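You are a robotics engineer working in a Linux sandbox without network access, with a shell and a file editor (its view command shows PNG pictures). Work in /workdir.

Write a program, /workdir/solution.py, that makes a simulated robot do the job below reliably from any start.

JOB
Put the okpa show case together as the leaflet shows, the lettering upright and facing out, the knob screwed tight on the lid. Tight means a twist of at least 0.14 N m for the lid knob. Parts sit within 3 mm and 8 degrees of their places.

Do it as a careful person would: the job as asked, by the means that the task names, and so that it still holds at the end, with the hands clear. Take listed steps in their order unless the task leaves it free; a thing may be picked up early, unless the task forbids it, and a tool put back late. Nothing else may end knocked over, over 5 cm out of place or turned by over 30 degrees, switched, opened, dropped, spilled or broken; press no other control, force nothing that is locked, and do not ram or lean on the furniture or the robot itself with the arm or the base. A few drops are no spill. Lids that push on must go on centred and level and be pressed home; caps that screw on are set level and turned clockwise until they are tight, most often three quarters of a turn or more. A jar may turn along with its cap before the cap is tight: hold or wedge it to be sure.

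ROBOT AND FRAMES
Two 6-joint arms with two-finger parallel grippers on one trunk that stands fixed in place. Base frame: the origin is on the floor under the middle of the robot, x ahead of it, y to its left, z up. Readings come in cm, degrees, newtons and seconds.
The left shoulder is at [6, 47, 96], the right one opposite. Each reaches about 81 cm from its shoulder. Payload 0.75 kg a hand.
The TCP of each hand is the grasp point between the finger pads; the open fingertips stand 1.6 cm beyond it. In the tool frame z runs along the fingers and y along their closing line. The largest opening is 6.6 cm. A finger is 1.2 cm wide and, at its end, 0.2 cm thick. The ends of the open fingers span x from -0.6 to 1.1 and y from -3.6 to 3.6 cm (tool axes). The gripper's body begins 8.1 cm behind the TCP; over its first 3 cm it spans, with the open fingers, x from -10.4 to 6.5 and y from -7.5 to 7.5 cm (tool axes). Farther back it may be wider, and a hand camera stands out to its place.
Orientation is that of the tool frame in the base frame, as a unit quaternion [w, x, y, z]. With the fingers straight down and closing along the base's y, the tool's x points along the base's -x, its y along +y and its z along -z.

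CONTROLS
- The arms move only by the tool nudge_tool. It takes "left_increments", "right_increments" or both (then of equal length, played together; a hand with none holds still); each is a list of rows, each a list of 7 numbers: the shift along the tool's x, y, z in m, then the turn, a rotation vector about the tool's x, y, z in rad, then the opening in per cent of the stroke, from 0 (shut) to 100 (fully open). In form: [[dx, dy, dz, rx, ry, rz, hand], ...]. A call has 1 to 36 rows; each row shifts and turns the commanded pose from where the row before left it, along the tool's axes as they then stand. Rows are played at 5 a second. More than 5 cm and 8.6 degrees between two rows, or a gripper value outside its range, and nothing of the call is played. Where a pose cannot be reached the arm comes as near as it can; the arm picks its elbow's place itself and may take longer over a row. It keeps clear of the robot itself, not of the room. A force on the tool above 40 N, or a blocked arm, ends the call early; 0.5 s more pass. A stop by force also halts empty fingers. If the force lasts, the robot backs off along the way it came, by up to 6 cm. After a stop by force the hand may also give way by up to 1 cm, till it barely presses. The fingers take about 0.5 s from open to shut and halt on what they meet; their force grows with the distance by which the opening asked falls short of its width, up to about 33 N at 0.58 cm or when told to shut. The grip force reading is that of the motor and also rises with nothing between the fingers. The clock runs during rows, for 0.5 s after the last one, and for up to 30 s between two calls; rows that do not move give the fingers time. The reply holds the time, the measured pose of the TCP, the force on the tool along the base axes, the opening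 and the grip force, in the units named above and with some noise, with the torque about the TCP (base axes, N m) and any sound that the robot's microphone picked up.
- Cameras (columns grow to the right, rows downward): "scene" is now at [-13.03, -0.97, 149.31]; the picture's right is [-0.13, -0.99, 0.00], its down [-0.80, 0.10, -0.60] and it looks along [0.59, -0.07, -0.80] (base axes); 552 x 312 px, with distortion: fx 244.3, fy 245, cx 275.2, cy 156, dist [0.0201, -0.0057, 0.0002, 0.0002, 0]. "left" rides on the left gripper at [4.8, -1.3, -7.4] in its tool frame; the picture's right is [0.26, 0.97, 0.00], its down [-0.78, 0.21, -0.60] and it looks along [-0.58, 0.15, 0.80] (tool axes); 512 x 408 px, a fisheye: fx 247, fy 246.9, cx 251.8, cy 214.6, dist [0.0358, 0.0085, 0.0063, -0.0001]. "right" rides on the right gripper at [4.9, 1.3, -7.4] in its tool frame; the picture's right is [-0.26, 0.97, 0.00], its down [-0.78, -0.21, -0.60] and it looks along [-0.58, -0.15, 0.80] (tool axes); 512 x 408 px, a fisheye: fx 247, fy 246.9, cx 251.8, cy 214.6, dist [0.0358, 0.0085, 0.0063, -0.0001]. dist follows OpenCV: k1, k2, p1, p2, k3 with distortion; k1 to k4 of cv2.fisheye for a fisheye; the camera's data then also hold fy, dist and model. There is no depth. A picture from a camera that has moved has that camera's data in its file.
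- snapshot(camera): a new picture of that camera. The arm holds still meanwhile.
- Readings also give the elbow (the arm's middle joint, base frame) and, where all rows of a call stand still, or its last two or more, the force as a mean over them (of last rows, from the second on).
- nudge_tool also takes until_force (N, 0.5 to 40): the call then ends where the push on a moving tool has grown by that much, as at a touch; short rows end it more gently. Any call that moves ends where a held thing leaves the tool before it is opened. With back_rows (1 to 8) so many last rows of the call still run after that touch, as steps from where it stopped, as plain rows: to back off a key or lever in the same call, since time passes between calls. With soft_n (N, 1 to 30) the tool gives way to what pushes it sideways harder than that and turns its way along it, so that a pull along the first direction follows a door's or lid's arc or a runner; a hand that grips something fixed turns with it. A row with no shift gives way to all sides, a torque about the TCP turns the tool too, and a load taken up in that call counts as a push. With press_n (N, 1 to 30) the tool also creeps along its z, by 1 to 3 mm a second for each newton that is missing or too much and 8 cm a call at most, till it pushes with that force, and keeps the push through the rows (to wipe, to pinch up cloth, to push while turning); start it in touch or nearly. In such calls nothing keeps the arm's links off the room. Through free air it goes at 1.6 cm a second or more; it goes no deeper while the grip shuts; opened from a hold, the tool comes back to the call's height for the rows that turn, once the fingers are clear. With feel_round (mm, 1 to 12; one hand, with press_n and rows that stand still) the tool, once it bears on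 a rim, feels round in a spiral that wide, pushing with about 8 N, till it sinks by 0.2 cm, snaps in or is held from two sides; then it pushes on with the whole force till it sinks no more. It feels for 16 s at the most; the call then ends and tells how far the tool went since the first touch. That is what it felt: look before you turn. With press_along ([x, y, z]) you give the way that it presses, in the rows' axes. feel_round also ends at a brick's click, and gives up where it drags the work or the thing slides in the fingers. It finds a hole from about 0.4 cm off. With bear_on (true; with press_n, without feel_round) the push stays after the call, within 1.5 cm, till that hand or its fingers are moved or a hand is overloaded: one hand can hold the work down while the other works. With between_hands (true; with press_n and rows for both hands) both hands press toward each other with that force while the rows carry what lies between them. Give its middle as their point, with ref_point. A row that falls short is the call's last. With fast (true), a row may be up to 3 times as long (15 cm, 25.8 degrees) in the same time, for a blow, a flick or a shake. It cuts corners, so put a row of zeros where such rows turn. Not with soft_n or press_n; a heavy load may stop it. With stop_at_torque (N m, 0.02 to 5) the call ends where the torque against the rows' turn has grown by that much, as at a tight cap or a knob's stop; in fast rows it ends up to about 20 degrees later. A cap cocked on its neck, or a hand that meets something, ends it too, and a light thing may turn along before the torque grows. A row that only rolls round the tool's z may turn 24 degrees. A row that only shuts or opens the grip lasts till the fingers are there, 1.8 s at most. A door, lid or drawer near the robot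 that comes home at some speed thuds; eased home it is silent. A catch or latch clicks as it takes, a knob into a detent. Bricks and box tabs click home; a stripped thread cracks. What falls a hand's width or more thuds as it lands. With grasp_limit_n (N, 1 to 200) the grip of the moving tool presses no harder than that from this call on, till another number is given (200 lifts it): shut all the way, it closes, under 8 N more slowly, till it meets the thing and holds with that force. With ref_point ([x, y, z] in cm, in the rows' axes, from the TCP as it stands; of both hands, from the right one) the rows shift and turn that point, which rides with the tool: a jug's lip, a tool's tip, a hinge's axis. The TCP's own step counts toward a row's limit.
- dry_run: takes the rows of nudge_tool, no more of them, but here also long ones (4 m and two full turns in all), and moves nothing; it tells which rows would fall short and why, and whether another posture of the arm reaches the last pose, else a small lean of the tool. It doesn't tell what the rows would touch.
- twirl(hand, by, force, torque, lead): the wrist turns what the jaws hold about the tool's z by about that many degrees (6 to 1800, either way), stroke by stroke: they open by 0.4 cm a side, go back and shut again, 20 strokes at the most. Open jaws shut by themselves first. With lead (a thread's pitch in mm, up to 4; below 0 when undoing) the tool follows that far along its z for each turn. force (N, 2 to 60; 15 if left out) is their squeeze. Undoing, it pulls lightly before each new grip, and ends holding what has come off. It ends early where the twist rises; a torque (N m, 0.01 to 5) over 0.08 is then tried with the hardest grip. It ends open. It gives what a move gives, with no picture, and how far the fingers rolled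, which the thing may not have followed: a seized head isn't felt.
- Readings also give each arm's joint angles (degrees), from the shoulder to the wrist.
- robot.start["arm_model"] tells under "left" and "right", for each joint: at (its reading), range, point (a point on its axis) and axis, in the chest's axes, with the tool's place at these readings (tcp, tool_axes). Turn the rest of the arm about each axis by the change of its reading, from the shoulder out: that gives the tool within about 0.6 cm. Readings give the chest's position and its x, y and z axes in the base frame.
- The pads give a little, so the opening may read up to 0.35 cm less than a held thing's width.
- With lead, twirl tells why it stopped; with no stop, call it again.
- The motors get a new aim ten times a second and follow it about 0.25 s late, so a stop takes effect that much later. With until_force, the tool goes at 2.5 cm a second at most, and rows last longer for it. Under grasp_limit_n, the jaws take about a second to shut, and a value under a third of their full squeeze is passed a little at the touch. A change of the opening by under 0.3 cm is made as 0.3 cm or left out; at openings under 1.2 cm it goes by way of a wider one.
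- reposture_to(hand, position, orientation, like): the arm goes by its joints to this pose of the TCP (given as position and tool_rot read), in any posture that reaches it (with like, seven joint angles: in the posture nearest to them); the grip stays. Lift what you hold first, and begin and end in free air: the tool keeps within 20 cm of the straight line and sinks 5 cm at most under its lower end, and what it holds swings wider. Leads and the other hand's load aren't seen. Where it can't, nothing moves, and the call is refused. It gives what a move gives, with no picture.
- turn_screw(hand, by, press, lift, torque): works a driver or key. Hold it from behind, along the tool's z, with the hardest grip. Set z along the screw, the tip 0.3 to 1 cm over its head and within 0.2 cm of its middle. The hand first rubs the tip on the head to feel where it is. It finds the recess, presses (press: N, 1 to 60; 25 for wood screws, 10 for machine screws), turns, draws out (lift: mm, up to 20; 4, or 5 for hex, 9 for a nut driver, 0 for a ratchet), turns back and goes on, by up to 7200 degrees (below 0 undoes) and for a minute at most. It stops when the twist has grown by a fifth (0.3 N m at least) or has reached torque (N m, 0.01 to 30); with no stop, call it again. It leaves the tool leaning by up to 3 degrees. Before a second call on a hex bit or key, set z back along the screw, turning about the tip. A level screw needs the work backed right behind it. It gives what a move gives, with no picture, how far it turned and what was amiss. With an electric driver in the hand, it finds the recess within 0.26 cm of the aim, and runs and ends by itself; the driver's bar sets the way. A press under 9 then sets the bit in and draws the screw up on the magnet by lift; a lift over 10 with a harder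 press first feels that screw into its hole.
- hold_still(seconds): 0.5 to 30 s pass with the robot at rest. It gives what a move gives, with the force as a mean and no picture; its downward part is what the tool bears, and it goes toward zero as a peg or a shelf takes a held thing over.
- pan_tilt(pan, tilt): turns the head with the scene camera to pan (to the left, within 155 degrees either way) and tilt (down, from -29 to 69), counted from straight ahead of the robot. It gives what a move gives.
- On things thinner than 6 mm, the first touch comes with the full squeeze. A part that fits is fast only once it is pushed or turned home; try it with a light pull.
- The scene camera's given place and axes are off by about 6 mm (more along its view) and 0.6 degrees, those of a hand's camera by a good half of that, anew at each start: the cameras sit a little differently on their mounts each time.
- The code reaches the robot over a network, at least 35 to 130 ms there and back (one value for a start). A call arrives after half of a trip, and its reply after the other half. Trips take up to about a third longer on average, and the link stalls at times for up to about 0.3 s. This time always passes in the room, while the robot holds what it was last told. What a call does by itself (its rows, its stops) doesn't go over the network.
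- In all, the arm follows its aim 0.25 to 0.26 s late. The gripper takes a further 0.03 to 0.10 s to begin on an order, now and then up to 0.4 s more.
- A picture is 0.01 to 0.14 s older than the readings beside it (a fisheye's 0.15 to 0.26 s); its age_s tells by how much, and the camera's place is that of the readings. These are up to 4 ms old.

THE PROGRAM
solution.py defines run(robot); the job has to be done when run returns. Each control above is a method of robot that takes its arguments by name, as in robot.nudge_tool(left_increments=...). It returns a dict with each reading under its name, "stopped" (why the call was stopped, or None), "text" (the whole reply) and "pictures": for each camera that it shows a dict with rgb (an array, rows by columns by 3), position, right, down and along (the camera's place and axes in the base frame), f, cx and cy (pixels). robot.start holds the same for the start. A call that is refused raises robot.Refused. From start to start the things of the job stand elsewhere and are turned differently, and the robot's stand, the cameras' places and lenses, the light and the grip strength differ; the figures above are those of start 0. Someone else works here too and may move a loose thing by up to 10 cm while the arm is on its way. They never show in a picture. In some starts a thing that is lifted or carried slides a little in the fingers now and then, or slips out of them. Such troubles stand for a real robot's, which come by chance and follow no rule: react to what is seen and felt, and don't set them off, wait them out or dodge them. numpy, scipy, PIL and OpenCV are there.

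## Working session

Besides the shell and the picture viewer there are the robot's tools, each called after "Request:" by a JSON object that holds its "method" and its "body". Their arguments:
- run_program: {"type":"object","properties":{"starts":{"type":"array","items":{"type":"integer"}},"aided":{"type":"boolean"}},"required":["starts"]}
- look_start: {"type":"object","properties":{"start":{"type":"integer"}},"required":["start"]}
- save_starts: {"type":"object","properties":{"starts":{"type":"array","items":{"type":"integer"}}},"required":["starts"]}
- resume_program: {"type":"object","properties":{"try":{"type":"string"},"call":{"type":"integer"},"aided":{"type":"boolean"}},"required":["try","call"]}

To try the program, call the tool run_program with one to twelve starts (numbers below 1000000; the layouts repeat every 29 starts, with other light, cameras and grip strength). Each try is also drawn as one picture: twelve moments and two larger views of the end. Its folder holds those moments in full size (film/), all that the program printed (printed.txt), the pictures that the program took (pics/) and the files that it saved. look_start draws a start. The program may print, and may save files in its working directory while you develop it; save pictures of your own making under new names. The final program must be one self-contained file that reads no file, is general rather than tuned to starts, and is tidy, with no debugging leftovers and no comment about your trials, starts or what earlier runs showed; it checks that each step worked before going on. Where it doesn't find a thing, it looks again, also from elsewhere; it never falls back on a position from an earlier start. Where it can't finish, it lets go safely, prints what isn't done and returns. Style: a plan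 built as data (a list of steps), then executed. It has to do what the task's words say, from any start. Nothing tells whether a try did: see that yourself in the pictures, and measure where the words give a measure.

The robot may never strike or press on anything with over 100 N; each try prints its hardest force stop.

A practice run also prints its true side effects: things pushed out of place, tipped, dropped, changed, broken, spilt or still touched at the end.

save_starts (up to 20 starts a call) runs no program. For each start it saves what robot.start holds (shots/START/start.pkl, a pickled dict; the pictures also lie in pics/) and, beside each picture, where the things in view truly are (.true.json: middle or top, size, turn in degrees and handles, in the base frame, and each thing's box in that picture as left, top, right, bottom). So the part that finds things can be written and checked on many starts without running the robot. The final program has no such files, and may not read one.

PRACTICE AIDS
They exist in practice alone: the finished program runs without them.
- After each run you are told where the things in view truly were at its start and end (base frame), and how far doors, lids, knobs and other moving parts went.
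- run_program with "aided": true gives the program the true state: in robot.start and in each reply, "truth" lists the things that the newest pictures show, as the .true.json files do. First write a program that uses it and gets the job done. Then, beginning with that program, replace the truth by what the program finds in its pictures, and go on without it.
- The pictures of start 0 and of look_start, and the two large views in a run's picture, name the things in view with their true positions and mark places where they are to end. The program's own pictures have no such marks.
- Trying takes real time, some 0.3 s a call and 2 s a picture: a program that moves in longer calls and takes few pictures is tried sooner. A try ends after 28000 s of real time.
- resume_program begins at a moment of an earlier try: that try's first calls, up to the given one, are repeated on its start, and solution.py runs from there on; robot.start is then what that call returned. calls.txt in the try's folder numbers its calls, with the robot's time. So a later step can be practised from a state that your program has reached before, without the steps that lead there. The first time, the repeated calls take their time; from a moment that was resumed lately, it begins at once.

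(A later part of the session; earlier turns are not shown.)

```bash
cd /workdir && ls && ls runs | tail -20 && wc -l src/* && diff -r src src_v10
```

```text
__pycache__
build.sh
dev
final_v1.py
final_v2.py
pics
runs
shots
solution.py
src
src_v1
src_v10
src_v2
src_v3
src_v4
src_v5
src_v6
src_v7
src_v8
src_v9
start0
046_start134
046_start135
046_start136
047_start137
047_start138
047_start139
047_start140
047_start141
047_start142
047_start143
047_start144
047_start145
047_start146
047_start147
047_start148
048_start139
049_start139
050_start139
051_start139
052_start139
   181 src/c1_geometry.py
   183 src/c2_shapes.py
   218 src/c3_vision.py
   206 src/c4_world.py
   146 src/c5_arm.py
   332 src/c6_planning.py
   147 src/c7_finding.py
   455 src/c8_job.py
   544 src/c9_skills.py
  2412 total
diff -r src/c9_skills.py src_v10/c9_skills.py
4d3
< SPIRAL = np.tile(circle(1, 6), (3, 1)) * np.linspace(0.2, 0.6, 18)[:, None]
127,132d125
<     def rub(self, move, offset, height):
<         """The knob's hole is barely wider than the stud; a knob that bears on the stud's tip is led round under the push."""
<         for aside in SPIRAL:
<             if move.height() > move.depth - 0.45:
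<                 self.press(move.place.arm, shift(*aside) @ offset @ move.tool(height), 0.2)
< 
146c139
<         sunk = 0.3 if move.part is self.knob else 0.4
---
>         sunk = 0.22 if move.part is self.knob else 0.4
151,152d143
<             elif move.base is self.lid:
<                 self.rub(move, offset, depth - dip)
212,213d202
<         if lid.fitting.astray() < 0.6:
<             self.world.put(lid, lid.parent, lid.seat, LAID_IN)
218c207
<             if self.enter(move, aside, attempt < 2 or move.base is self.lid) and self.lower(move, attempt < 5):
---
>             if self.enter(move, aside, attempt < 2) and self.lower(move, attempt < 5):
```

```bash
cd /workdir && cat src/c8_job.py
```

```text
# ------------------------------------------------------------------------------------- the workshop

RESTING, ASKEW = spread(0.7, 0.7, 0.02, 0.05, 0.05, 3), spread(0, 0, 0.2, 1, 1, 0)
IN_STAND, FALLEN, PROPPED = spread(0.1, 0.1, 0.1, 1, 1, 2), spread(0.2, 0.2, 0.3, 1, 1, 3), spread(0.3, 0.3, 0.15, 4, 4, 1)


class Part(Thing):
    """A part of the case.  Until it has a seat, it keeps where it was taken from and how far it has to rise to come free."""

    def __init__(self, world, name, parent, local, covariance, kind):
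        super().__init__(world, name, parent, local, covariance, kind.shape)
        self.kind, self.seat, self.origin, self.rise = kind, None, (parent, local), kind.stand_depth
        self.alternatives, self.gripped, self.floor, self.tried = [], None, 0.0, Counter()
        self.fallen, self.votes, self.fitting = False, np.zeros(2), None

    @property
    def held(self):
        return isinstance(self.parent, Arm)

    @property
    def stray(self):
        """A part may have slid between the pads; a standing pane can only have moved along its slots."""
        if self.held:
            return seen_from(inv(self.local), spread(0.3, 0.01, 0.4, self.kind.give, 3, 0.3))
        if self.fallen:
            return FALLEN
        if self.alternatives and not self.tried:
            return PROPPED
        return Thing.stray if self.shape.screens else spread(0.3, 0.02, 0, 0, 0, 0.1)

    @property
    def screens(self):
        """In their rack the panes mirror each other too much to be seen through."""
        return self.shape.screens or self.shape.boxes * (self.parent is self.origin[0])

    def guesses(self, share):
        """A held part may have turned between the pads, or slid down as far as the floor of its seat."""
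        out = list(self.alternatives)
        if self.held and share < CONVINCING:
            down, body = unit(-self.parent.pose[2, :3] * [1, 0, 1]), Space(boxes_of(self, np.eye(4)))
            starts = [shift(*slide * down) @ self.gripped for slide in np.arange(0, 5, 1.2)]
            starts += [self.local] * int(min(apart(start, self.local)[1] for start in starts) > 6)
            out += [turn('y', angle) @ start for start in starts for angle in self.kind.pivots
                    if body.distance(apply(inv(start), PAD[None])).min() < 0.1 and (self.parent.pose @ start)[2, 3] > self.floor - 0.6]
        return out

    def orient(self, picture, camera):
        """Rolls the axes of a fallen post to where its grooves have been seen."""
        self.votes = self.votes + grooves(picture, inv(self.pose) @ camera.pose, self.world.solids(self.pose, self))
        print('  grooves', self.votes)  # DEV
        while self.votes.min() < 0:
            self.world.attach(self, self.parent, turn('z', 90))
            self.votes, self.gripped = self.votes[::-1] * [1, -1], self.local

    def flip(self):
        """A post is the same with its ends swapped."""
        self.world.attach(self, self.parent, POST_FLIP)
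        self.votes, self.gripped = self.votes[::-1], self.local


@dataclass
class Transfer:
    """How a part gets into a seat of this depth: directly, or by way of a pose at which it changes hands."""
    part: Part
    base: Thing
    seat: np.ndarray
    depth: float
    pick: Hold
    place: Hold
    cost: float
    relay: np.ndarray | None = None

    def tool(self, height):
        """The tool pose that puts the part, as it sits in the hand, this high over its seat."""
        return shift(z=height) @ self.base.pose @ self.seat @ inv(self.part.local)

    def errors(self):
        """Where each foot of the part is, counted from its place in the seat."""
        feet = np.c_[self.part.kind.feet, np.zeros(len(self.part.kind.feet))]
        return apply(inv(self.base.pose @ self.seat) @ self.part.pose, feet) - feet

    def beside(self, aside=(0, 0)):
        return np.abs(self.errors()[:, :2] - aside).max()

    def height(self):
        return self.errors()[:, 2].max()

    def clearance(self):
        return self.errors()[:, 2].min()

    def astray(self):
        return max(self.beside(), self.height())


class Workshop(Robot):
    """The robot with what it knows of the table, and its ways of moving about there."""

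    def __init__(self, link):
        super().__init__(link)
        world = self.world
        self.table = Thing(world, 'table', None, shift(z=74), spread(0.001, 0.001, 0.4, 0.05, 0.05, 0.001), Shape([], [TABLE], []))
        self.plinth = Thing(world, 'plinth', self.table, np.eye(4), RESTING, plinth_shape())
        self.leaflet = Thing(world, 'leaflet', self.table, np.eye(4), RESTING, leaflet_shape())
        self.boards = [Thing(world, name, self.table, np.eye(4), RESTING, shape)
                       for name, shape in (('post board', post_board_shape()), ('pane board', pane_board_shape()))]
        post, short, long = post_kind(), pane_kind(SHORT_PANE), pane_kind(LONG_PANE)
        self.posts = [Part(world, 'post', self.boards[0], stand, spread(0.05, 0.05, 0.02, 0.3, 0.3, 1), post) for stand in POST_STANDS]
        self.lettered, *self.short_panes, self.plain = self.panes = [
            Part(world, name, self.boards[1], stand, spread(0.15, 0.05, 0.02, 0.5, 0.05, 0.3), kind) for name, kind, stand
            in zip(('lettered pane', 'short pane', 'short pane', 'plain pane'), (long, short, short, long), PANE_STANDS)]
        self.frame, self.lid, self.knob = [Part(world, name, self.table, np.eye(4), RESTING, kind) for name, kind
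                                           in (('top frame', frame_kind()), ('lid', lid_kind()), ('knob', knob_kind()))]
        self.parts, self.suspects = self.posts + self.panes + [self.frame, self.lid, self.knob], []
        self.front = self.facing = None

    def other(self, arm):
        return self.left if arm is self.right else self.right

    def space(self, without=(), arm=None):
        """Everything that stands or may stand about, the strips beside the boards, and the given arm with what it holds."""
        moving = [part for part in self.parts if part.held or part in without]
        things = [self.table, self.plinth, self.leaflet, *self.boards, *[part for part in self.parts if not {part, part.parent} & {*moving}]]
        boxes = [box for thing in things if thing.present and thing not in without for box in boxes_of(thing)]
        boxes += [(board.pose, block(22, 22, 0, height, 21, (gap + 22) * side))
                  for board, side in zip(self.boards, (1, -1)) if board.present for gap, height in ((17, 5), (22, 13))]
        if arm is not None:
            boxes += arm_boxes(arm) + (boxes_of(arm.held) if arm.held and arm.held not in without else [])
        return Space(boxes + self.suspects + [(np.eye(4), PLATFORM)])

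    def home(self, arm):
        return shift(30, 40 * arm.side, 106) @ pointing(-25 * arm.side, 10)

    def load(self, arm):
        """Points on the held part in the tool's frame, and below them the room that it needs if it slides."""
        if arm.held is None:
            return None
        points = apply(arm.held.local, arm.held.shape.points(2.0))
        return np.vstack([points, points - 1.5 * arm.pose[2, :3]])

    def drive(self, arm, goal, margins=(2.5, 1.0)):
        opening, space = arm.opening if arm.held else max(arm.opening, arm.grip * STROKE / 100), self.space(arm=self.other(arm))
        waypoints = next(filter(None, (route(arm, goal, space, opening, self.load(arm), margin) for margin in margins)), None)
        if waypoints is None:
            raise NoWay(f'no clear way for the {arm.name} arm')
        self.follow({arm: [q for leg in zip(waypoints, waypoints[1:]) for q in paced(leg, arm.side, 2.5 if arm.held else 3.5)]})

    def park(self, arm):
        if apart(arm.pose, self.home(arm))[0] > 3:
            self.drive(arm, self.home(arm))

    def travel(self, arm, goal):
        """Goes to a true tool pose by a clear way; the other arm steps aside if it has to."""
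        other = self.other(arm)
        if other.held is None and Space(arm_boxes(other)).room(arm, [arm.posture(goal)], STROKE, self.load(arm))[0] < 3:
            self.park(other)
        try:
            self.drive(arm, goal, (2.5,))
        except NoWay:
            if other.held is None:
                self.park(other)
            self.drive(arm, goal)

    def holds(self, kind, grasps, rest, rise, space, drops=(0.0,), leans=(0.0,)):
        """All holds with these grasps on a part at a resting pose, by arm and number of the grasp."""
        found = {}
        for arm, (i, (grasp, _)), lean in itertools.product(self.arms, enumerate(grasps), leans):
            if not (lean and (arm, i) in found and found[arm, i].cost < 1.5):
                way = hold(arm, kind, grasp, rest, rise, space, drops, lean)
                if way is not None and ((arm, i) not in found or way.cost < found[arm, i].cost):
                    found[arm, i] = way
        return found

    def transfer(self, part, base, seats, depth):
        """The best way to bring a part, from where it rests or from the hand, to one of these seats; with no base, into the other hand."""
        kind, space, grasps = part.kind, self.space([part]), part.kind.grasps
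        if part.held:
            grasps = grasps + [(inv(part.local), 0.0)]
            picks = {(part.parent, len(grasps) - 1): Hold(part.parent, inv(part.local), 0.0, PARTING)}
        else:
            picks = self.holds(kind, grasps, part.pose, part.rise + 1, space, leans=kind.leans)
        costs = [cost + part.tried[grasp.tobytes()] for grasp, cost in grasps]
        places = [(seat, key, place) for seat in seats
                  for key, place in self.holds(kind, grasps, base.pose @ seat, depth + HOVER, space, kind.drops).items()]
        best = min((Transfer(part, base, seat, depth, picks[key], place, costs[key[1]] + picks[key].cost + place.cost)
                    for seat, key, place in places if key in picks), key=lambda option: option.cost, default=None)
        if base is None:
            places = [(None, (arm, k), Hold(arm, grasp, 0.0, PARTING)) for arm in self.arms for k, (grasp, _) in enumerate(grasps)]
        relays = [(RELAY_COST + 0.6 * costs[i] + pick.cost + costs[k] + place.cost, k, seat, pick, place)
                  for (arm, i), pick in picks.items() for seat, (taker, k), place in places if arm is not taker and k < len(kind.grasps)]
        tries = 0
        for cost, k, seat, pick, place in sorted(relays, key=lambda relay: relay[0]):
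            if tries > 60 or (best is not None and best.cost < cost):
                break
            if sharing(kind, pick.grasp)[k]:
                tries, at = tries + 1, meeting(kind, pick, place, space, part.fallen)
                if at is not None:
                    return Transfer(part, base, seat, depth, pick, place, cost, at)
        return best

    def goal_for_plinth(self):
        """Each part goes in best by the arm that fetches it; the panes' rack leaves only some of their grasps free."""
        def job(part, seat, side, relay, direct=None, turns=(0,)):
            seat, steep = shift(z=part.kind.seat_depth + HOVER) @ seat, [way for way in part.kind.grasps if way[0][2, 2] < -0.6]
            return [(side, steep if direct is None else direct, seat @ turn('z', angle), 0) for angle in turns] + [(-side, steep, seat, relay)]

        def free(pane):
            picks = self.holds(pane.kind, pane.kind.grasps, pane.pose, pane.rise + 1, self.space([pane]))
            return [pane.kind.grasps[i] for arm, i in picks if arm is self.right]

        lid_seat, knob, short = FRAME_SEAT @ LID_SEAT, self.knob, self.short_panes[0]
        jobs = [job(post, seat, 1, RELAY_COST) for post, seat in zip(self.posts, POST_SEATS)]
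        jobs += [job(short, seat, -1, 2 * RELAY_COST, free(short), (0, 180)) for seat in SHORT_SEATS]
        jobs += [job(self.plain, seat, -1, RELAY_COST) for seat in LONG_SEATS]
        jobs += [job(self.frame, FRAME_SEAT, 1, np.inf), job(self.lid, lid_seat, -1, np.inf),
                 job(knob, lid_seat @ KNOB_SEAT, 1, np.inf)]
        from_above = upright(knob.kind.grasps)[:1]
        jobs += 3 * [[(side, from_above, shift(z=2) @ lid_seat @ KNOB_SEAT, extra) for side, extra in ((1, 0), (-1, 0.7))]]
        return work_place(self.plinth, self.boards, self.front, self.facing, jobs)


# ------------------------------------------------------------------------------------------ looking

class Observer(Workshop):
    """Finds the things and keeps track of them."""

    def __init__(self, link):
        super().__init__(link)
        self.patterns = {self.boards[0]: POST_BOARD_PATTERN, self.boards[1]: PANE_BOARD_PATTERN, self.plinth: PLINTH_PATTERN,
                         self.frame: FRAME_PATTERN, self.leaflet: LEAFLET_PATTERN, self.lid: LID_PATTERN, self.knob: KNOB_PATTERN}
        self.lookalikes = {self.frame: [self.plinth], self.leaflet: [self.plinth], self.lid: [self.plinth, self.leaflet],
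                           self.knob: [self.leaflet, self.lettered]}
        self.wanted, self.earlier = set(self.patterns), None
        for thing in self.wanted:
            thing.lost = True

    def regard(self, arm, *focus):
        return self.recognise(*self.snapshot(arm), *focus)

    def recognise(self, picture, camera, *focus):
        """Matches a picture first to the large things and then to those in focus; returns what was seen."""
        large = [thing for thing in (self.plinth, *self.boards, self.frame, self.lid) if thing.present and thing not in focus]
        large.sort(key=lambda thing: -self.world.in_view(picture, camera, thing))
        seen = [thing for thing in large + list(focus) if self.world.observe(picture, camera, thing)]
        for post in self.posts:
            if post.fallen and post in seen:
                post.orient(picture, camera)
        return seen

    def watch(self, arm, points, face, anew, busy=()):
        """Brings an arm's camera to where it sees these points, square to a face if there is one, clear of the other arm's coming tool poses."""
        worker, points, here = self.other(arm), np.array(points), arm.camera.pose[:3, 3]
        boxes = [box for tool in busy for box in arm_boxes(worker, worker.posture(tool))]
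        spaces, target = (self.space(arm=worker), Space(boxes)), points.mean(0)
        solids = self.world.solids(without=arm)
        fingers = [ConvexHull(finger_corners(STROKE, side)).equations for side in (1, -1)]
        toward = heading(pose(np.c_[target - shoulder(arm.side), Y, Z]))
        options = []
        for tool in [arm.pose] + [shift(*target) @ pointing(toward + swing, tilt) @ shift(2, 0, -distance)
                                  for swing in range(-80, 81, 20) for tilt in (15, 30, 45, 60, 72) for distance in (13, 18, 24, 31)]:
            cost = strain(arm, arm.posture(tool))[0] if stretch(tool, arm.side) < REACH else np.inf
            if np.isfinite(cost):
                eye, local = (tool @ arm.camera.local)[:3, 3], apply(inv(tool), points)
                ahead = unit(apply(inv(arm.camera.local), local))[:, 2] > np.cos(np.radians(44))
                seen = ahead & ~hidden(points, eye, solids) & ~hidden(local, arm.camera.local[:3, 3], fingers)
                aslant = 3 * max(0.0, 0.8 - abs(unit(eye - target) @ face))
                moving = 2 * (np.linalg.norm(eye - here) < 9) if anew else 0.15 * bool(options)
                options.append((aslant + 0.3 * cost + np.linalg.norm(eye - target) / 20 + 3 * (1 - seen.mean()) + moving, tool))
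        arm.grip = 100.0
        for _, tool in sorted(options, key=lambda option: option[0]):
            if min(space.room(arm, [arm.posture(tool)], STROKE)[0] for space in spaces) > 3:
                if apart(tool, arm.pose)[0] > 0.5 or arm.opening < STROKE - 0.5:
                    self.travel(arm, tool)
                return

    def behold(self, arm, part, anew=False):
        """Takes a free arm's camera to a part and looks at it."""
        points = apply(part.pose, 1.02 * part.shape.points(8) + 0.1 * Z)
        self.watch(arm, points, part.pose[:3, :3] @ part.kind.face, anew)
        return part in self.regard(arm, part)

    def nearest_arm(self, thing):
        return self.left if thing.pose[1, 3] > 0 else self.right

    def examine(self, part):
        """Looks closely, from two sides, at a part whose place is only roughly known."""
        arm = self.nearest_arm(part)
        seen = [self.behold(arm, part, anew) for anew in (False, True)]
        if sum(seen) == 1:
            self.behold(arm, part, True)
        part.alternatives = []
        if not any(seen):
            part.lost = True
            self.miss(part)

    def miss(self, thing):
        """The thing has to be searched for."""
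        self.wanted.add(thing)
        self.world.loosen(thing, spread(0.7, 0.7, 0, 0, 0, 3))
        raise Trouble(f'the {thing.name} is not where it was')

    def lose(self, part):
        """Notes a part as dropped.  The frame and the lid are first looked for straight below; so is the knob, unless it shows elsewhere."""
        self.world.attach(part, self.table)
        part.rise = part.kind.stand_depth
        if part in self.patterns:
            below = self.supports(part).rest(flat(*part.local[:2, 3], 0, heading(part.local)), self.patterns[part].sole)
            self.world.put(part, self.table, below, RESTING + 2 * ASKEW)
            part.alternatives = [below @ flat(x, y, 0, 0) for x, y in circle(1.5, 6)]
        else:
            part.lost = True
        if part not in (self.frame, self.lid):
            self.wanted.add(part)

    def on_table(self, boxes):
        return [(inv(self.table.pose) @ at, box) for at, box in boxes]

    def supports(self, thing):
        """What the thing may lie on: a large part on the boards or on top of the case, a small one on anything flat."""
        if thing is self.knob or thing in self.posts:
            boxes = [box for other in (*self.boards, self.plinth, self.frame, self.lid) if other.present for box in boxes_of(other)]
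        else:
            boxes = [boxes_of(board)[0] for board in self.boards if board.present and thing in self.parts]
        if thing in self.parts and all(post.seat is not None for post in self.posts):
            boxes.append((self.plinth.pose @ FRAME_SEAT, block(*CASE_HALF, 0, FRAME_SOCKET if thing is self.frame else FRAME_HEIGHT)))
        return Heights(self.on_table(boxes))

    def locate(self, thing, survey, camera):
        """Searches a picture for a thing by its pattern."""
        pattern, heights, (xs, ys) = self.patterns[thing], self.supports(thing), TABLE_AREA
        if thing in self.boards:
            ys = ys[ys > 0] if thing is self.boards[0] else ys[ys < 0]
        ignore = [box for other in self.lookalikes.get(thing, []) if other.present for box in boxes_of(other)]
        found = survey.search(pattern, xs, ys, heights, self.on_table(ignore))
        print('  locate', thing.name, [(P6(place), '%.2f' % score) for place, score in found])  # DEV
        if not found:
            return
        place = found[0][0]
        if abs(wrap(heading(place) - heading(thing.pose))) > 90:
            place = place @ turn('z', 180)
        local = heights.rest(place, pattern.sole)
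        self.world.put(thing, self.table, local, RESTING + ASKEW * (local[2, 2] < 0.9999) + spread(5, 5, 0, 0, 0, 0))
        self.world.fuse(thing, camera, inv(camera.pose) @ thing.pose, np.diag([1.5, 1.5, 0, 0, 0, 0]))
        self.wanted.discard(thing)
        if thing is self.knob:
            thing.alternatives = [survey.along_sight(place, height) for height in (0, BOARD_TOP, RACK_TOP)]
            thing.alternatives += [survey.along_sight(place, 0.6) @ turn('z', way) @ turn('y', 22) for way in range(0, 360, 60)]

    def traces(self, post, survey):
        """Near where a post was dropped, its stand and each change in the picture give poses that it may have, with their spreads."""
        survey.compare(self.earlier)
        heights, (x, y, _) = self.supports(post), apply(post.pose, POST_LENGTH / 2 * Z)
        xs, ys = np.arange(max(x - 20, self.front - 2), x + 20), np.arange(y - 20, y + 20)
        stand = inv(self.table.pose) @ post.origin[0].pose @ post.origin[1]
        ignore = boxes_of(post, stand) + self.on_table(arm_boxes(self.left) + arm_boxes(self.right))
        if np.hypot(*stand[:2, 3] - (x, y)) < 5:
            yield [(stand @ turn('z', roll), spread(0.1, 0.1, 0.1, 3, 3, 2)) for roll in range(0, 360, 90)]
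        for _ in range(3):
            lying = survey.search(LYING_PATTERN, xs, ys, heights, ignore, 7)
            print('  trace', *['%s %.2f' % (P6(place)[[0, 1, 2, 5]], score) for place, score in lying])  # DEV
            if not lying:
                return
            rests = [heights.rest(place @ shift(0, aside), LYING_PATTERN.sole) for place, _ in lying for aside in (0, 1, -1, 2, -2)]
            starts = [(rest @ side, seen_from(inv(side), spread(1, 0.5, 0.12, 4, 1, 4)))
                      for rest in rests for side in POST_LYING @ turn('z', np.arange(0, 360, 90))]
            for foot, _ in survey.search(STANDING_PATTERN, xs, ys, heights, ignore):
                starts += [(survey.along_sight(foot, height) @ turn('z', roll), spread(0.7, 0.7, 0.2, 1, 1, 10))
                           for height in (0, 0.75, PLINTH_TOP) for roll in range(0, 360, 20)]
            yield starts
            ignore += boxes_of(post, rests[0] @ POST_LYING)

    def identify(self, post, starts):
        """Looks from three sides whether the post is near one of these poses on the table."""
        places, views = [self.table.pose @ at for at, _ in starts], []
        ends = np.vstack([apply(place, [2 * Z, POST_LENGTH * Z]) for place in places[::8]])
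        arm = self.left if ends[:, 1].mean() > 0 else self.right
        self.suspects = [(place, block(1.5, 1.5, 0, POST_LENGTH)) for place in places[::9] if place[2, 2] > 0.9]
        for face in ((-1, 0, 0), (-0.7, 0.7, 0), (-0.7, -0.7, 0)):
            self.watch(arm, ends, 0.85 * places[0][:3, :3] @ face, bool(views))
            picture, camera = self.snapshot(arm)
            self.recognise(picture, camera)
            views.append((picture, inv(self.table.pose) @ camera.pose, self.world.solids(self.table.pose)))
        evidence, at, votes = max((pin_down(post.shape, views, *start) for start in starts), key=lambda fit: fit[0])
        print('  pinned %.1f' % evidence, apply(at, [0, 0, 7.75]), at[:3, 2], votes, [(t['centre'], t['yaw'], t['tilt']) for t in tr(self.link, post)])  # DEV
        self.suspects = []
        if evidence > 28:
            self.world.put(post, self.table, at, FALLEN)
            post.fallen, post.votes = True, votes
        return evidence > 28

    def retrace(self, part, survey):
        """Finds a post or pane that has been dropped.  A pane is too clear to be found elsewhere than in its slots."""
        self.lose(part)
        if part in self.panes:
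            self.world.put(part, *part.origin, IN_STAND)
        elif not any(self.identify(part, starts) for starts in list(self.traces(part, survey))):
            raise Trouble('the post that was dropped is not to be found')
        self.wanted.discard(part)

    def search(self, arm):
        """Searches a new picture for what is wanted; a board counts as found only if its edges bear it out."""
        picture, camera = self.snapshot(arm)
        survey = Survey(picture, inv(self.table.pose) @ camera.pose, self.front)
        self.front, sought = survey.front, [thing for thing in self.patterns if thing in self.wanted]
        for thing in sought:
            self.locate(thing, survey, camera)
        seen = self.recognise(picture, camera)
        for board in [board for board in self.boards if board in sought and board not in seen]:
            board.lost = True
            self.wanted.update([board], set(sought).intersection(self.parts))
        return survey

    def survey(self):
        """With the arms out of the way and the hands open, searches for what is wanted."""
        for arm in self.arms:
            arm.grip = 0.0 if arm.held else 100.0
            self.park(arm)
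        survey = self.search(None)
        for part in self.wanted.intersection(self.posts + self.panes):
            self.retrace(part, survey)
        if not any(post.fallen for post in self.posts):
            self.earlier = survey.picture

    def lookouts(self):
        return [(arm, shift(x, y * arm.side, 100) @ pointing(-35 * arm.side, tilt))
                for x, y, tilt in ((38, 22, 15), (48, 38, 10), (52, 12, 20)) for arm in self.arms]

    def require(self, *things):
        """Makes sure that these things are found, with the hands' cameras if the scene camera does not show them."""
        for arm, tool in self.lookouts():
            if not all(thing.present for thing in things) and arm.held is None:
                self.travel(arm, tool)
                self.regard(arm)
                self.search(arm)
        for thing in things:
            if not thing.present:
                raise Trouble(f'the {thing.name} is nowhere to be seen')

    def scout(self):
        """Finds the things, and learns from them how far the hands truly are from their readings."""
        for arm in self.arms:
            above = shift(z=max(0.0, 106 - arm.pose[2, 3])) @ arm.pose
            self.follow({arm: paced([arm.joints, arm.posture(above), arm.posture(self.home(arm))], arm.side)})
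        self.turn_head(0, 50)
        self.front = None
        self.survey()
        for arm, tool in self.lookouts()[:2]:
            self.regard(arm)
            self.travel(arm, tool)
            if len(self.regard(arm)) < 2:
                self.wanted.update(self.patterns)
                arm.forget()
                raise Trouble(f'the {arm.name} hand does not see the table as expected')
        self.require(self.plinth, self.leaflet, *self.boards)
        self.front = Survey(self.earlier, inv(self.table.pose) @ self.scene_camera.pose).front
        self.facing = heading(self.plinth.pose)
```

```bash
cd /workdir && cat src/c9_skills.py
```

```text
# ----------------------------------------------------------------------------------------- handling

ASIDES = [(0, 0), (0, 0), (0, 0.15), (0, -0.15), (0.15, 0), (-0.15, 0), (0, 0)]
SPIRAL = np.tile(circle(1, 6), (3, 1)) * np.linspace(0.2, 0.6, 18)[:, None]
LET_GO, IN_GROOVES = spread(0.12, 0.12, 0.3, 1.2, 1.2, 1.5), spread(0.12, 0.04, 0.3, 0.2, 1, 0.3)
LEANING, LAID_IN = spread(0.12, 0.12, 0.06, 2.5, 2.5, 1.5), spread(0.1, 0.1, 0.03, 0.1, 0.1, 0.5)
LEEWAY = 0.45
FINGERTIP, FINGER_ASIDES = np.array([0.35, 0, 1.56]), [(0.1, 0), (0.55, 0), (0.3, 0.45), (0.3, -0.45), (-0.4, 0)]
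WRIST_ROLL, LIGHT_GRIP, HARDEST_GRIP = 140, 12, 200
SNUG, TIGHT = 0.1, 0.4  # N m as read, with the wrist's own friction on top of the twist


class Assembler(Observer):
    """The skills: fetching, handing over, setting in and screwing."""

    def holding(self, arm, part):
        return abs(arm.opening - part.kind.width + 0.08) < min(0.45, part.kind.width / 2)

    def approach(self, part, way):
        """Brings the open fingers round a part, looking as they near it; a pane shows only by what it stands in."""
        arm, expected = way.arm, part.pose
        arm.grip = 100 * part.kind.gape(way.lean) / STROKE
        for move, share in ((self.travel, 1), (self.reach, 0.4)):
            move(arm, way.tool(part.pose) @ exp(share * log(way.exit)))
            seen = self.regard(arm, part)
            if not (part.held or part in seen or (part in self.panes and (share < 1 or part.parent in seen))):
                self.miss(part.parent if share == 1 and part.parent in self.boards and part.parent not in seen else part)
            if np.any(np.greater(apart(expected, part.pose), (2, 15))):
                raise Trouble(f'the {part.name} is not placed as it seemed')
        self.settle(arm, way.tool(part.pose))
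        print('  at grasp', D6(way.tool(part.pose), arm.pose), S6(self.world.doubt(arm, part)))  # DEV

    def grab(self, part, way):
        arm, kind = way.arm, part.kind
        self.approach(part, way)
        self.set_grip(arm, 0)
        if not self.holding(arm, part):
            self.release(arm, kind.gape(way.lean), way.exit)
            if part.held:
                raise Trouble(f'the second hand did not get hold of the {part.name}')
            self.miss(part)
        self.world.attach(part, arm)
        self.world.loosen(part, seen_from(inv(part.local), spread(0.04, 0.5, 0.04, 3, 0.7, 3)))
        squared = np.diag([0, 0.03 ** -2, 0, np.radians(kind.give) ** -2, 0, np.radians(kind.give) ** -2])
        self.world.fuse(arm, part, way.grasp, squared)
        arm.held, part.gripped, part.floor, part.alternatives = part, part.local, self.table.pose[2, 3], []

    def release(self, arm, width, way):
        self.set_grip(arm, width)
        arm.held = None
        self.glide(arm, arm.pose @ way)

    def recheck(self, arm, viewers, doubt=1.0):
        """Makes sure that the part is still in hand and measures anew how it sits there; returns what was seen."""
        part = arm.held
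        if not self.holding(arm, part):
            raise Trouble(f'the {part.name} has slipped out')
        before = part.local  # DEV
        self.world.loosen(part, seen_from(inv(part.local), spread(0.1, 0.01, 0.15, part.kind.give, 1.5, 0.3) * doubt ** 2))
        seen = [thing for viewer in viewers for thing in self.regard(viewer, part)]
        print('  in hand moved', D6(inv(before), inv(part.local)), S6(self.world.doubt(arm, part)), arm.opening)  # DEV
        return seen

    def as_planned(self, way):
        part = way.arm.held
        distance, angle = apart(way.grasp, inv(part.local))
        if distance > 0.9 or angle > 7:
            raise Trouble(f'the {part.name} has shifted in the fingers')

    def fetch(self, part, way):
        """Takes a part and lifts it clear; one that slides and stays in its stand is let go again."""
        arm, parent = way.arm, part.parent
        self.grab(part, way)
        start, local = part.pose, inv(parent.pose) @ part.pose
        if parent is self.table and not part.fallen:
            part.origin = parent, local
        self.glide(arm, raised(arm, shift(z=part.rise + 1) @ arm.pose, 2.5), 0.5)
        self.recheck(arm, [arm])
        lifted = (part.pose - start)[2, 3]
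        if lifted < part.rise + 0.2:
            self.press(arm, shift(z=-lifted) @ arm.pose)
            self.world.put(part, parent, local, IN_STAND)
            self.release(arm, part.kind.gape(way.lean), way.exit)
            raise Trouble(f'the {part.name} did not come free')
        self.as_planned(way)

    def hand_over(self, move):
        part, giver, taker = move.part, move.pick.arm, move.place.arm
        self.travel(giver, move.relay @ inv(part.local))
        self.recheck(giver, [giver])
        if not self.behold(taker, part):
            self.behold(taker, part, anew=True)
        self.as_planned(move.pick)
        self.grab(part, replace(move.place, exit=PARTING))
        self.release(giver, part.kind.opening, PARTING)
        self.recheck(taker, self.arms)

    def attend(self, move, anew):
        """Brings the camera of the free hand to bear on the seat."""
        kind, seat = move.part.kind, move.base.pose @ move.seat
        busy = [move.tool(height) @ way for height in (0, move.depth / 2, move.depth) for way in (np.eye(4), move.place.exit) if move.part.held]
        self.watch(self.other(move.place.arm), apply(seat, kind.sights), seat[:3, :3] @ kind.face, anew, busy)

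    def bring(self, move):
        """Holds the part over its seat, with the other hand's camera on the spot."""
        part, arm = move.part, move.place.arm
        self.travel(arm, raised(arm, move.tool(move.depth + HOVER), 2.0))
        part.floor = (move.base.pose @ move.seat)[2, 3]
        for anew in (False, True):
            self.attend(move, anew)
            seen = self.recheck(arm, (arm, self.other(arm)), 2.0)
            if part in seen and move.base in seen + [self.table]:
                break
        if move.base not in seen + [self.table]:
            self.miss(move.base)
        self.as_planned(move.place)

    def wiggle(self, move, offset, height):
        """A post that sits turned in the fingers sticks in the mouth of its socket; it is turned to and fro under the push."""
        post = move.part
        for angle in (3.5, -7, 3.5) if move.height() < move.depth - 0.1 else ():
            if move.height() > move.depth - 0.5:
                post.local = post.local @ turn('z', angle)
                self.press(move.place.arm, offset @ move.tool(height), 0.3)
                print('  wiggle', angle, '%.2f' % (move.height() - move.depth), tr(self.link, post))  # DEV

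    def rub(self, move, offset, height):
        """The knob's hole is barely wider than the stud; a knob that bears on the stud's tip is led round under the push."""
        for aside in SPIRAL:
            if move.height() > move.depth - 0.45:
                self.press(move.place.arm, shift(*aside) @ offset @ move.tool(height), 0.2)

    def enter(self, move, aside, strict):
        """Lines the part up while it comes down, then dips it; tells whether it went in or met the rim."""
        arm, depth = move.place.arm, move.depth
        helper, offset = self.other(arm), shift(*(move.base.pose @ move.seat)[:3, :2] @ np.array(aside))
        self.glide(arm, offset @ move.tool(depth + 1.0), 0.4)
        self.recheck(arm, (arm, helper), 0.7)
        self.as_planned(move.place)
        for height in (0.7, 0.5, 0.35, 0.3, 0.3):
            self.glide(arm, offset @ move.tool(depth + height), 0.3)
            self.regard(arm, move.part)
            print('   line', D6(move.base.pose @ move.seat, move.part.pose))  # DEV
            if height < 0.6 and move.beside(aside) < 0.12:
                break
        sunk = 0.3 if move.part is self.knob else 0.4
        for dip, felt, seen in [(1.2, 0.25, sunk if strict else -1)] if depth < 1 else [(0.9, 0.25, 0.3), (1.8, 1.0, 0.8)]:
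            self.press(arm, shift(z=depth - dip - move.height()) @ arm.pose if dip > 1.5 else offset @ move.tool(depth - dip), 0.3)
            if move.part in self.posts:
                self.wiggle(move, offset, depth - dip)
            elif move.base is self.lid:
                self.rub(move, offset, depth - dip)
            print('  felt', D6(move.base.pose @ move.seat, move.part.pose), '%.2f' % (move.height() - depth), arm.force)  # DEV
            if move.height() > depth - felt:
                return False
            self.world.loosen(arm, arm.stray / 4)
            self.recheck(arm, [helper], 1.5)
            print('  dip', D6(move.base.pose @ move.seat, move.part.pose), '%.2f %.2f' % (move.beside(), move.height() - depth), arm.force)  # DEV
            if move.height() > depth - seen:
                return False
        return True

    def glazing(self, move):
        return move.part in self.panes and move.base is self.plinth

    def splayed(self, move):
        """Whether the posts at a pane's ends lean apart, as they do when an end has missed its groove."""
        posts, splays = sorted(self.posts, key=lambda post: apart(post.local, move.seat)[0])[:2], []
        for look in range(4):
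            if look:
                self.attend(move, True)
            picture, camera = self.snapshot(self.other(move.place.arm))
            fits = [self.world.measure(picture, camera, post, post.local) for post in posts]
            print('  fits', [fit and float(round(fit.share, 2)) for fit in fits])  # DEV
            if all(fit is not None and fit.good for fit in fits):
                first, second = (apply(inv(fit.camera), [0 * Z, POST_LENGTH * Z]) for fit in fits)
                feet, tops = np.linalg.norm(first - second, axis=1)
                print('  splay %.2f' % (tops - feet), move.part.held, [(t['centre'], t['tilt']) for p in posts for t in tr(self.link, p)])  # DEV
                splays.append(tops - feet)
                if splays[-1] < 0.75 or len(splays) == 2:
                    break
        return min(splays, default=0) >= 0.75

    def lower(self, move, strict):
        """Takes a part that has entered down to its seat; tells whether it got there."""
        arm, last = move.place.arm, move.place.drop - 0.7
        for height in (10, 7.5, 5, 2.3) if self.glazing(move) else (last,):
            self.press(arm, move.tool(height), 0.6)
            print('  down', height, D6(move.base.pose @ move.seat, move.part.pose), arm.force)  # DEV
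            if move.depth > 1 and move.height() > max(height, 0) + 0.9:
                return False
        if self.glazing(move):
            if strict and self.splayed(move):
                return False
            self.press(arm, move.tool(max(last, 0.3)), 0.6)
        return True

    def watch_lid(self, move):
        """A knob that the thread has caught lifts the lid with it; the hand then holds the lid."""
        arm, lid, level = move.place.arm, self.lid, self.lid.pose[2, 3]
        lid.alternatives = [inv(lid.parent.pose) @ self.knob.pose @ inv(move.seat)]
        self.world.loosen(lid, LET_GO)
        for viewer in (self.other(arm), arm):
            self.regard(viewer)
        lid.alternatives = []
        print('  lid rose %.2f' % (lid.pose[2, 3] - level), tr(self.link, lid))  # DEV
        if lid.pose[2, 3] > level + 0.6:
            self.build_in(move)
            self.world.attach(lid, arm)
            arm.held, lid.gripped, lid.seat = lid, lid.local, None
            raise Trouble('the thread has caught and the lid has come up with the knob')
        if lid.fitting.astray() < 0.6:
            self.world.put(lid, lid.parent, lid.seat, LAID_IN)

    def insert(self, move):
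        arm = move.place.arm
        for attempt, aside in enumerate(ASIDES):
            if self.enter(move, aside, attempt < 2 or move.base is self.lid) and self.lower(move, attempt < 5):
                return
            self.press(arm, shift(z=move.depth + 1.2 - move.clearance()) @ arm.pose, 0.6)
            if move.base is self.lid:
                self.watch_lid(move)
        raise Trouble(f'the {move.part.name} does not go in')

    def confirm(self, move):
        """Looks whether a part that was let go sits in its seat."""
        part, arm = move.part, move.place.arm
        if self.glazing(move) and self.splayed(move):
            self.world.put(part, move.base, shift(z=1.2) @ move.seat, IN_GROOVES)
            part.rise = move.depth - 1
            raise Trouble(f'the {part.name} is wedged between the posts')
        opaque, leeway = part not in self.panes, LEEWAY * (2.4 if move.base is self.lid else max(1.0, move.depth))
        part.alternatives = [move.seat @ shift(z=np.clip(move.depth, 0.8, 1.8))] * opaque
        sightings, needed = sum(part in self.regard(viewer, part) for viewer in (self.other(arm), arm)), 2 if opaque else 1
        for viewer in (self.other(arm), arm):
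            if sightings < needed or (opaque and move.astray() > 0.9 * leeway):
                sightings += self.behold(viewer, part, True)
        print('  left', sightings, D6(move.seat, part.local), S6(self.world.doubt(part, move.base)))  # DEV
        part.alternatives, part.rise = [], max(move.depth - move.clearance(), 0.5)
        if sightings < needed:
            self.lose(part)
            raise Trouble(f'the {part.name} is not to be seen in its place')
        if (opaque and move.astray() > leeway) or (part.fallen and apart(move.seat, part.local)[1] > 45):
            raise Trouble(f'the {part.name} does not sit right')
        part.fallen = False

    def take_up(self, move):
        print(describe(move))  # DEV
        if not move.part.held:
            move.part.tried[move.pick.grasp.tobytes()] += 0.5
            self.fetch(move.part, move.pick)
        if move.relay is not None:
            self.hand_over(move)

    def carry_out(self, move):
        part, arm = move.part, move.place.arm
        self.take_up(move)
        self.bring(move)
        try:
            self.insert(move)
            self.press(arm, arm.pose)
        except Trouble:
            self.take(self.link.hold_still(seconds=1))
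            if self.holding(arm, part):
                raise
        self.world.put(part, move.base, move.seat, IN_GROOVES if self.glazing(move) else LET_GO)
        self.release(arm, part.kind.opening, move.place.exit)
        self.confirm(move)

    def set_back(self, part):
        """Returns the part in hand to where it was taken from."""
        parent, local = part.origin
        move = self.transfer(part, parent, [local @ turn('z', angle) for angle in ((0, 90, 180, 270) if part in self.posts else (0,))],
                             part.kind.stand_depth)
        if move is None:
            raise Trouble(f'no way to set the {part.name} back')
        self.carry_out(move)

    def choose(self, parts, base, places, turns):
        """The handiest transfer of one of these parts to the first place that has one; a fallen post may go in with either end."""
        def handiest(place):
            moves = [self.transfer(part, base, [place @ turn('z', angle) for angle in turns], part.kind.seat_depth) for part in parts]
            return min(filter(None, moves), key=lambda move: move.cost, default=None)

        for place in places:
            move = handiest(place)
            if parts[0].fallen:
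                parts[0].flip()
                other = handiest(place)
                if other is not None and (move is None or other.cost < move.cost):
                    return other
                parts[0].flip()
            if move is not None:
                return move
        return None

    def fit(self, parts, base, places, turns):
        """Builds one of these parts into the free place that is farthest from where they are kept."""
        loose = [part for part in parts if part.seat is None]
        if not loose:
            return
        if base in self.wanted or not any(part.held for part in loose):
            self.survey()
        self.require(base, *loose)
        loose = [part for part in loose if part.held or part.fallen or part.parent is base][:1] or loose
        for part in [part for part in loose if part.alternatives]:
            self.examine(part)
        free = [place for place in places if all(part.seat is None or part.parent is not base or apart(place, part.seat)[0] > 1 for part in self.parts)]
        free.sort(key=lambda place: -np.linalg.norm((base.pose @ place)[:3, 3] - shoulder(1 if parts is self.posts else -1)))
        move = self.choose(loose, base, free, turns)
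        if move is None and loose[0].fallen and (detour := self.transfer(loose[0], None, [], 0)):
            self.take_up(detour)
            move = self.choose(loose, base, free, turns)
        if move is None:
            if loose[0].held:
                self.set_back(loose[0])
            elif loose[0] in self.patterns:
                self.wanted.add(loose[0])
            raise Trouble(f'no way to bring the {loose[0].name} to its place')
        self.carry_out(move)
        self.build_in(move)

    def build_in(self, move):
        part = move.part
        part.seat, part.fitting = move.seat, move
        self.world.put(part, move.base, move.seat, LEANING if part in self.posts + self.panes else LAID_IN)
        if part is self.frame:
            del self.patterns[self.frame], self.patterns[self.plinth]
        if part is self.knob:
            del self.patterns[self.knob]
            self.lid.kind = knobbed(self.lid.kind, part.kind)
        if part in self.posts:
            self.plinth.shape = replace(self.plinth.shape, edges=self.plinth.shape.edges + [edge.moved(move.seat) for edge in part.shape.edges])

    def clasp(self, way, roll, force):
        """Grips the knob with the wrist at this roll, and leans on it lightly so that the lid stays in its frame."""
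        arm, knob = way.arm, self.knob
        self.set_grip(arm, knob.kind.opening)
        self.roll(arm, roll - arm.roll(arm.joints), 24)
        self.world.loosen(knob, spread(0.02, 0.02, 0.08, 0, 0, 0))
        self.world.loosen(self.plinth, spread(0.1, 0.1, 0, 0, 0, 1))
        self.regard(arm, knob)
        tool = way.tool(knob.pose)
        self.settle(arm, tool @ turn('z', roll - arm.roll(arm.posture(tool))))
        self.set_grip(arm, 0, grasp_limit_n=force)
        print('  clasp', arm.opening, P6(knob.local)[:3], [(t['centre'], t['yaw'], t['tilt']) for p in (knob, self.lid, self.plinth) for t in tr(self.link, p)])  # DEV
        if not self.holding(arm, knob):
            self.release(arm, STROKE, way.exit)
            raise Trouble('the fingers missed the knob')
        self.press(arm, shift(z=-0.3) @ arm.pose)

    def wrench(self, way):
        """Turns the knob bit by bit with the hardest grip; tells whether the wrist met the tight twist."""
        arm = way.arm
        self.clasp(way, min(arm.roll(arm.joints), WRIST_ROLL - 45), HARDEST_GRIP)
        for _ in range(30):
            self.roll(arm, 1.5, 1.5)
            print('  twist %.2f' % arm.twist, arm.opening)  # DEV
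            if arm.twist > TIGHT:
                return True
        return False

    def keep_lid_in(self):
        """Lays the lid in again if it has been seen out of its frame, and looks whether it lies there."""
        lid = self.lid
        if lid.seat is None or lid.parent is not self.frame or lid.fitting.astray() > LEEWAY:
            lid.seat = None
            self.fit([lid], self.frame, [LID_SEAT], (0, 180))
        else:
            self.world.loosen(lid, LET_GO / 4)
            self.confirm(lid.fitting)

    def set_knob(self):
        """If the lid has been missed, the knob is set back till the lid lies in its frame again."""
        lid, knob = self.lid, self.knob
        if lid in self.wanted and lid.parent is self.frame:
            self.wanted.discard(lid)
            self.lose(lid)
        if knob.seat is None and (lid.seat is None or lid.parent is not self.frame):
            if knob.held:
                self.set_back(knob)
            self.keep_lid_in()
        self.fit([knob], lid, [KNOB_SEAT], range(0, 360, 72))

    def tighten(self):
        """Runs the knob down its thread with long, light strokes, and pulls it tight where they meet resistance."""
        self.keep_lid_in()
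        knob = self.knob
        ways = self.holds(knob.kind, upright(knob.kind.grasps), knob.pose, 0, self.space([knob])).values()
        if not ways:
            raise Trouble('the knob is out of reach from above')
        way = min(ways, key=lambda way: way.cost + abs(way.arm.roll(way.arm.posture(way.tool(knob.pose)))) / 100)
        arm, tight = way.arm, False
        self.park(self.other(arm))
        self.approach(knob, way)
        for stroke in range(10):
            self.clasp(way, -WRIST_ROLL, LIGHT_GRIP)
            resisted = self.roll(arm, 2 * WRIST_ROLL, 14, stop_at_torque=SNUG)
            print('stroke', resisted, arm.roll(arm.joints), '%.2f' % arm.twist)  # DEV
            if (resisted or stroke > 5) and (tight := self.wrench(way)):
                break
        self.release(arm, STROKE, way.exit)
        if not tight:
            raise Trouble('the knob does not get tight')
        self.keep_lid_in()
        print('screwed', P6(knob.local)[:3], [(t['centre'], t['yaw'], t['tilt']) for p in (knob, self.lid, self.plinth) for t in tr(self.link, p)])  # DEV

    def socket_grips(self, goal):
        """For each arm a tool pose, in the plinth's frame, with the shut fingers' tip square in the mouth of a socket."""
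        space, options = self.space([self.plinth]), {}
        for arm, corner in itertools.product(self.arms, CORNERS):
            mouth = self.plinth.pose @ shift(*SOCKET_AT * corner, PLINTH_TOP)
            toward = heading(pose(np.c_[mouth[:3, 3] - shoulder(arm.side), Y, Z]))
            for tilt, swing in itertools.product(range(10, 41, 5), (0, -20, 20)):
                square = wrap(toward + swing - heading(mouth), 90)
                tool = shift(*mouth[:3, 3]) @ pointing(toward + swing, tilt, square) @ shift(*-FINGERTIP)
                postures = [arm.posture(shift(z=height) @ tool) for height in (-1, 5)]
                arrival = arm.posture(shift(*apply(goal @ inv(self.plinth.pose), mouth[:3, 3]) - mouth[:3, 3] - Z) @ tool)
                cost = strain(arm, postures).max() + min(strain(arm, arrival)[0], 6) + (tilt / 25) ** 2 + abs(swing) / 100
                if stretch(shift(z=5) @ tool, arm.side) < REACH and space.room(arm, postures, 0).min() > 0:
                    options.setdefault(arm, []).append((cost, corner, tool))
        pairs = sorted(itertools.product(*[options.get(arm, []) for arm in self.arms]), key=lambda pair: pair[0][0] + pair[1][0])
        for (_, corner, left), (_, other, right) in pairs:
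            coming = [self.right.posture(shift(z=height) @ right) for height in (0, 5)]
            if corner != other and Space(arm_boxes(self.left, self.left.posture(left))).room(self.right, coming, 0).min() > 1.5:
                return {self.left: inv(self.plinth.pose) @ left, self.right: inv(self.plinth.pose) @ right}
        raise Trouble('the plinth is out of reach')

    def sink(self, arm, grip):
        """Puts the shut fingers' tip into a socket and returns it in the plinth's frame; from the rim it tries to each side."""
        for aside in FINGER_ASIDES:
            mouth = self.plinth.pose @ grip @ shift(*aside)
            self.settle(arm, mouth @ shift(z=-0.6))
            self.press(arm, mouth @ shift(z=1.1))
            tip = apply(inv(self.plinth.pose) @ arm.pose, FINGERTIP)
            print('  tip', tip, aside)  # DEV
            if tip[2] < PLINTH_TOP - 0.4:
                return tip
            self.press(arm, mouth @ shift(z=-1.5))
        raise Trouble('a fingertip does not go into its socket')

    def draw_plinth(self):
        """Slides the plinth, with a fingertip of each hand in a socket, to where both arms reach all of its seats."""
        if self.wanted:
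            self.survey()
        plinth, goal = self.plinth, self.goal_for_plinth()
        if np.all(np.less(apart(plinth.pose, goal), (1.5, 4))):
            return
        grips = self.socket_grips(goal)
        for arm, grip in grips.items():
            arm.grip = 0.0
            (self.travel if arm is self.left else self.drive)(arm, shift(z=5) @ plinth.pose @ grip)
            for back in (2.0, 1.2):
                if plinth not in self.regard(arm):
                    self.miss(plinth)
                self.glide(arm, plinth.pose @ grip @ shift(z=-back))
        tips = {arm: self.sink(arm, grip) for arm, grip in grips.items()}
        self.play({arm: arm.aims([arm.posture(shift(*apply(at, tip) - apply(plinth.pose, tip)) @ arm.pose)
                                  for at in between(plinth.pose, goal, 0.8, 2)]) for arm, tip in tips.items()})
        self.world.put(plinth, self.table, inv(self.table.pose) @ goal, RESTING)
        self.follow({arm: arm.line(shift(z=4) @ arm.pose @ shift(z=-2)) for arm in grips})
        if not any([plinth in self.regard(arm) for arm in grips]):
            self.miss(plinth)
        print('plinth', P6(goal), P6(plinth.pose))  # DEV
        if not np.all(np.less(apart(plinth.pose, goal), (2, 6))):
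            raise Trouble('the plinth did not follow the fingers')

    def recover(self):
        """Notes what has been dropped, and draws empty hands back from what they are close to."""
        self.take(self.link.hold_still(seconds=1))
        for arm in self.arms:
            self.world.loosen(arm, arm.stray)
            if arm.held and not self.holding(arm, arm.held):
                self.lose(arm.held)
                arm.held = None
            if arm.held is None and self.space().room(arm, [arm.joints], arm.opening)[0] < 1:
                self.press(arm, raised(arm, arm.pose @ shift(z=-3), 3), 0.8)

    def withdraw(self):
        """Lets go of what is in hand, back in its stand or else set down, and takes the hands clear."""
        self.recover()
        for arm in self.arms:
            if arm.held:
                with contextlib.suppress(Trouble):
                    self.set_back(arm.held)
        for arm in self.arms:
            if arm.held:
                part = arm.held
                self.press(arm, shift(z=-self.space([part]).drop(apply(part.pose, part.shape.points()))) @ arm.pose, 0.8)
                self.world.attach(part, self.table)
                self.release(arm, part.kind.opening, PARTING)
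        for arm in self.arms:
            self.park(arm)


# ----------------------------------------------------------------------------------------- the plan

@dataclass
class Step:
    task: str
    action: callable
    arguments: tuple = ()
    attempts: int = 9


def plan(job):
    plinth, either_way = job.plinth, (0, 180)
    return [Step('find the parts', job.scout, attempts=3),
            Step('draw the plinth within reach', job.draw_plinth),
            *[Step(f'stand post {n} in the plinth', job.fit, (job.posts, plinth, POST_SEATS, (0,))) for n in (1, 2, 3, 4)],
            *[Step(f'slide in short pane {n}', job.fit, (job.short_panes, plinth, SHORT_SEATS, either_way)) for n in (1, 2)],
            Step('slide in the plain long pane', job.fit, ([job.plain], plinth, LONG_SEATS, either_way)),
            Step('slide in the lettered pane, lettering outward', job.fit, ([job.lettered], plinth, LONG_SEATS, (0,))),
            Step('set the top frame on the posts', job.fit, ([job.frame], plinth, [FRAME_SEAT], either_way)),
            Step('lay the lid in the frame', job.fit, ([job.lid], job.frame, [LID_SEAT], either_way)),
            Step('set the knob on the stud', job.set_knob),
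            Step('screw the knob tight', job.tighten)]


def execute(job, step):
    """Tries a step until its own checks pass; tells whether they did."""
    for attempt in range(step.attempts):
        try:
            if attempt:
                job.recover()
            step.action(*step.arguments)
            done(job, step)  # DEV
            return True
        except (Trouble, ValueError, job.link.Refused) as trouble:
            print(f'{step.task}: {trouble}')
            troubled(job, step, trouble)  # DEV
    return False


def run(robot):
    job = Assembler(robot)
    steps = plan(job)
    while steps and execute(job, steps[0]):
        steps.pop(0)
    try:
        job.withdraw()
    except (Trouble, ValueError, robot.Refused) as trouble:
        print(f'take the hands clear: {trouble}')
    print('Not done: ' + '; '.join(step.task for step in steps) if steps else 'The show case is together.')
```

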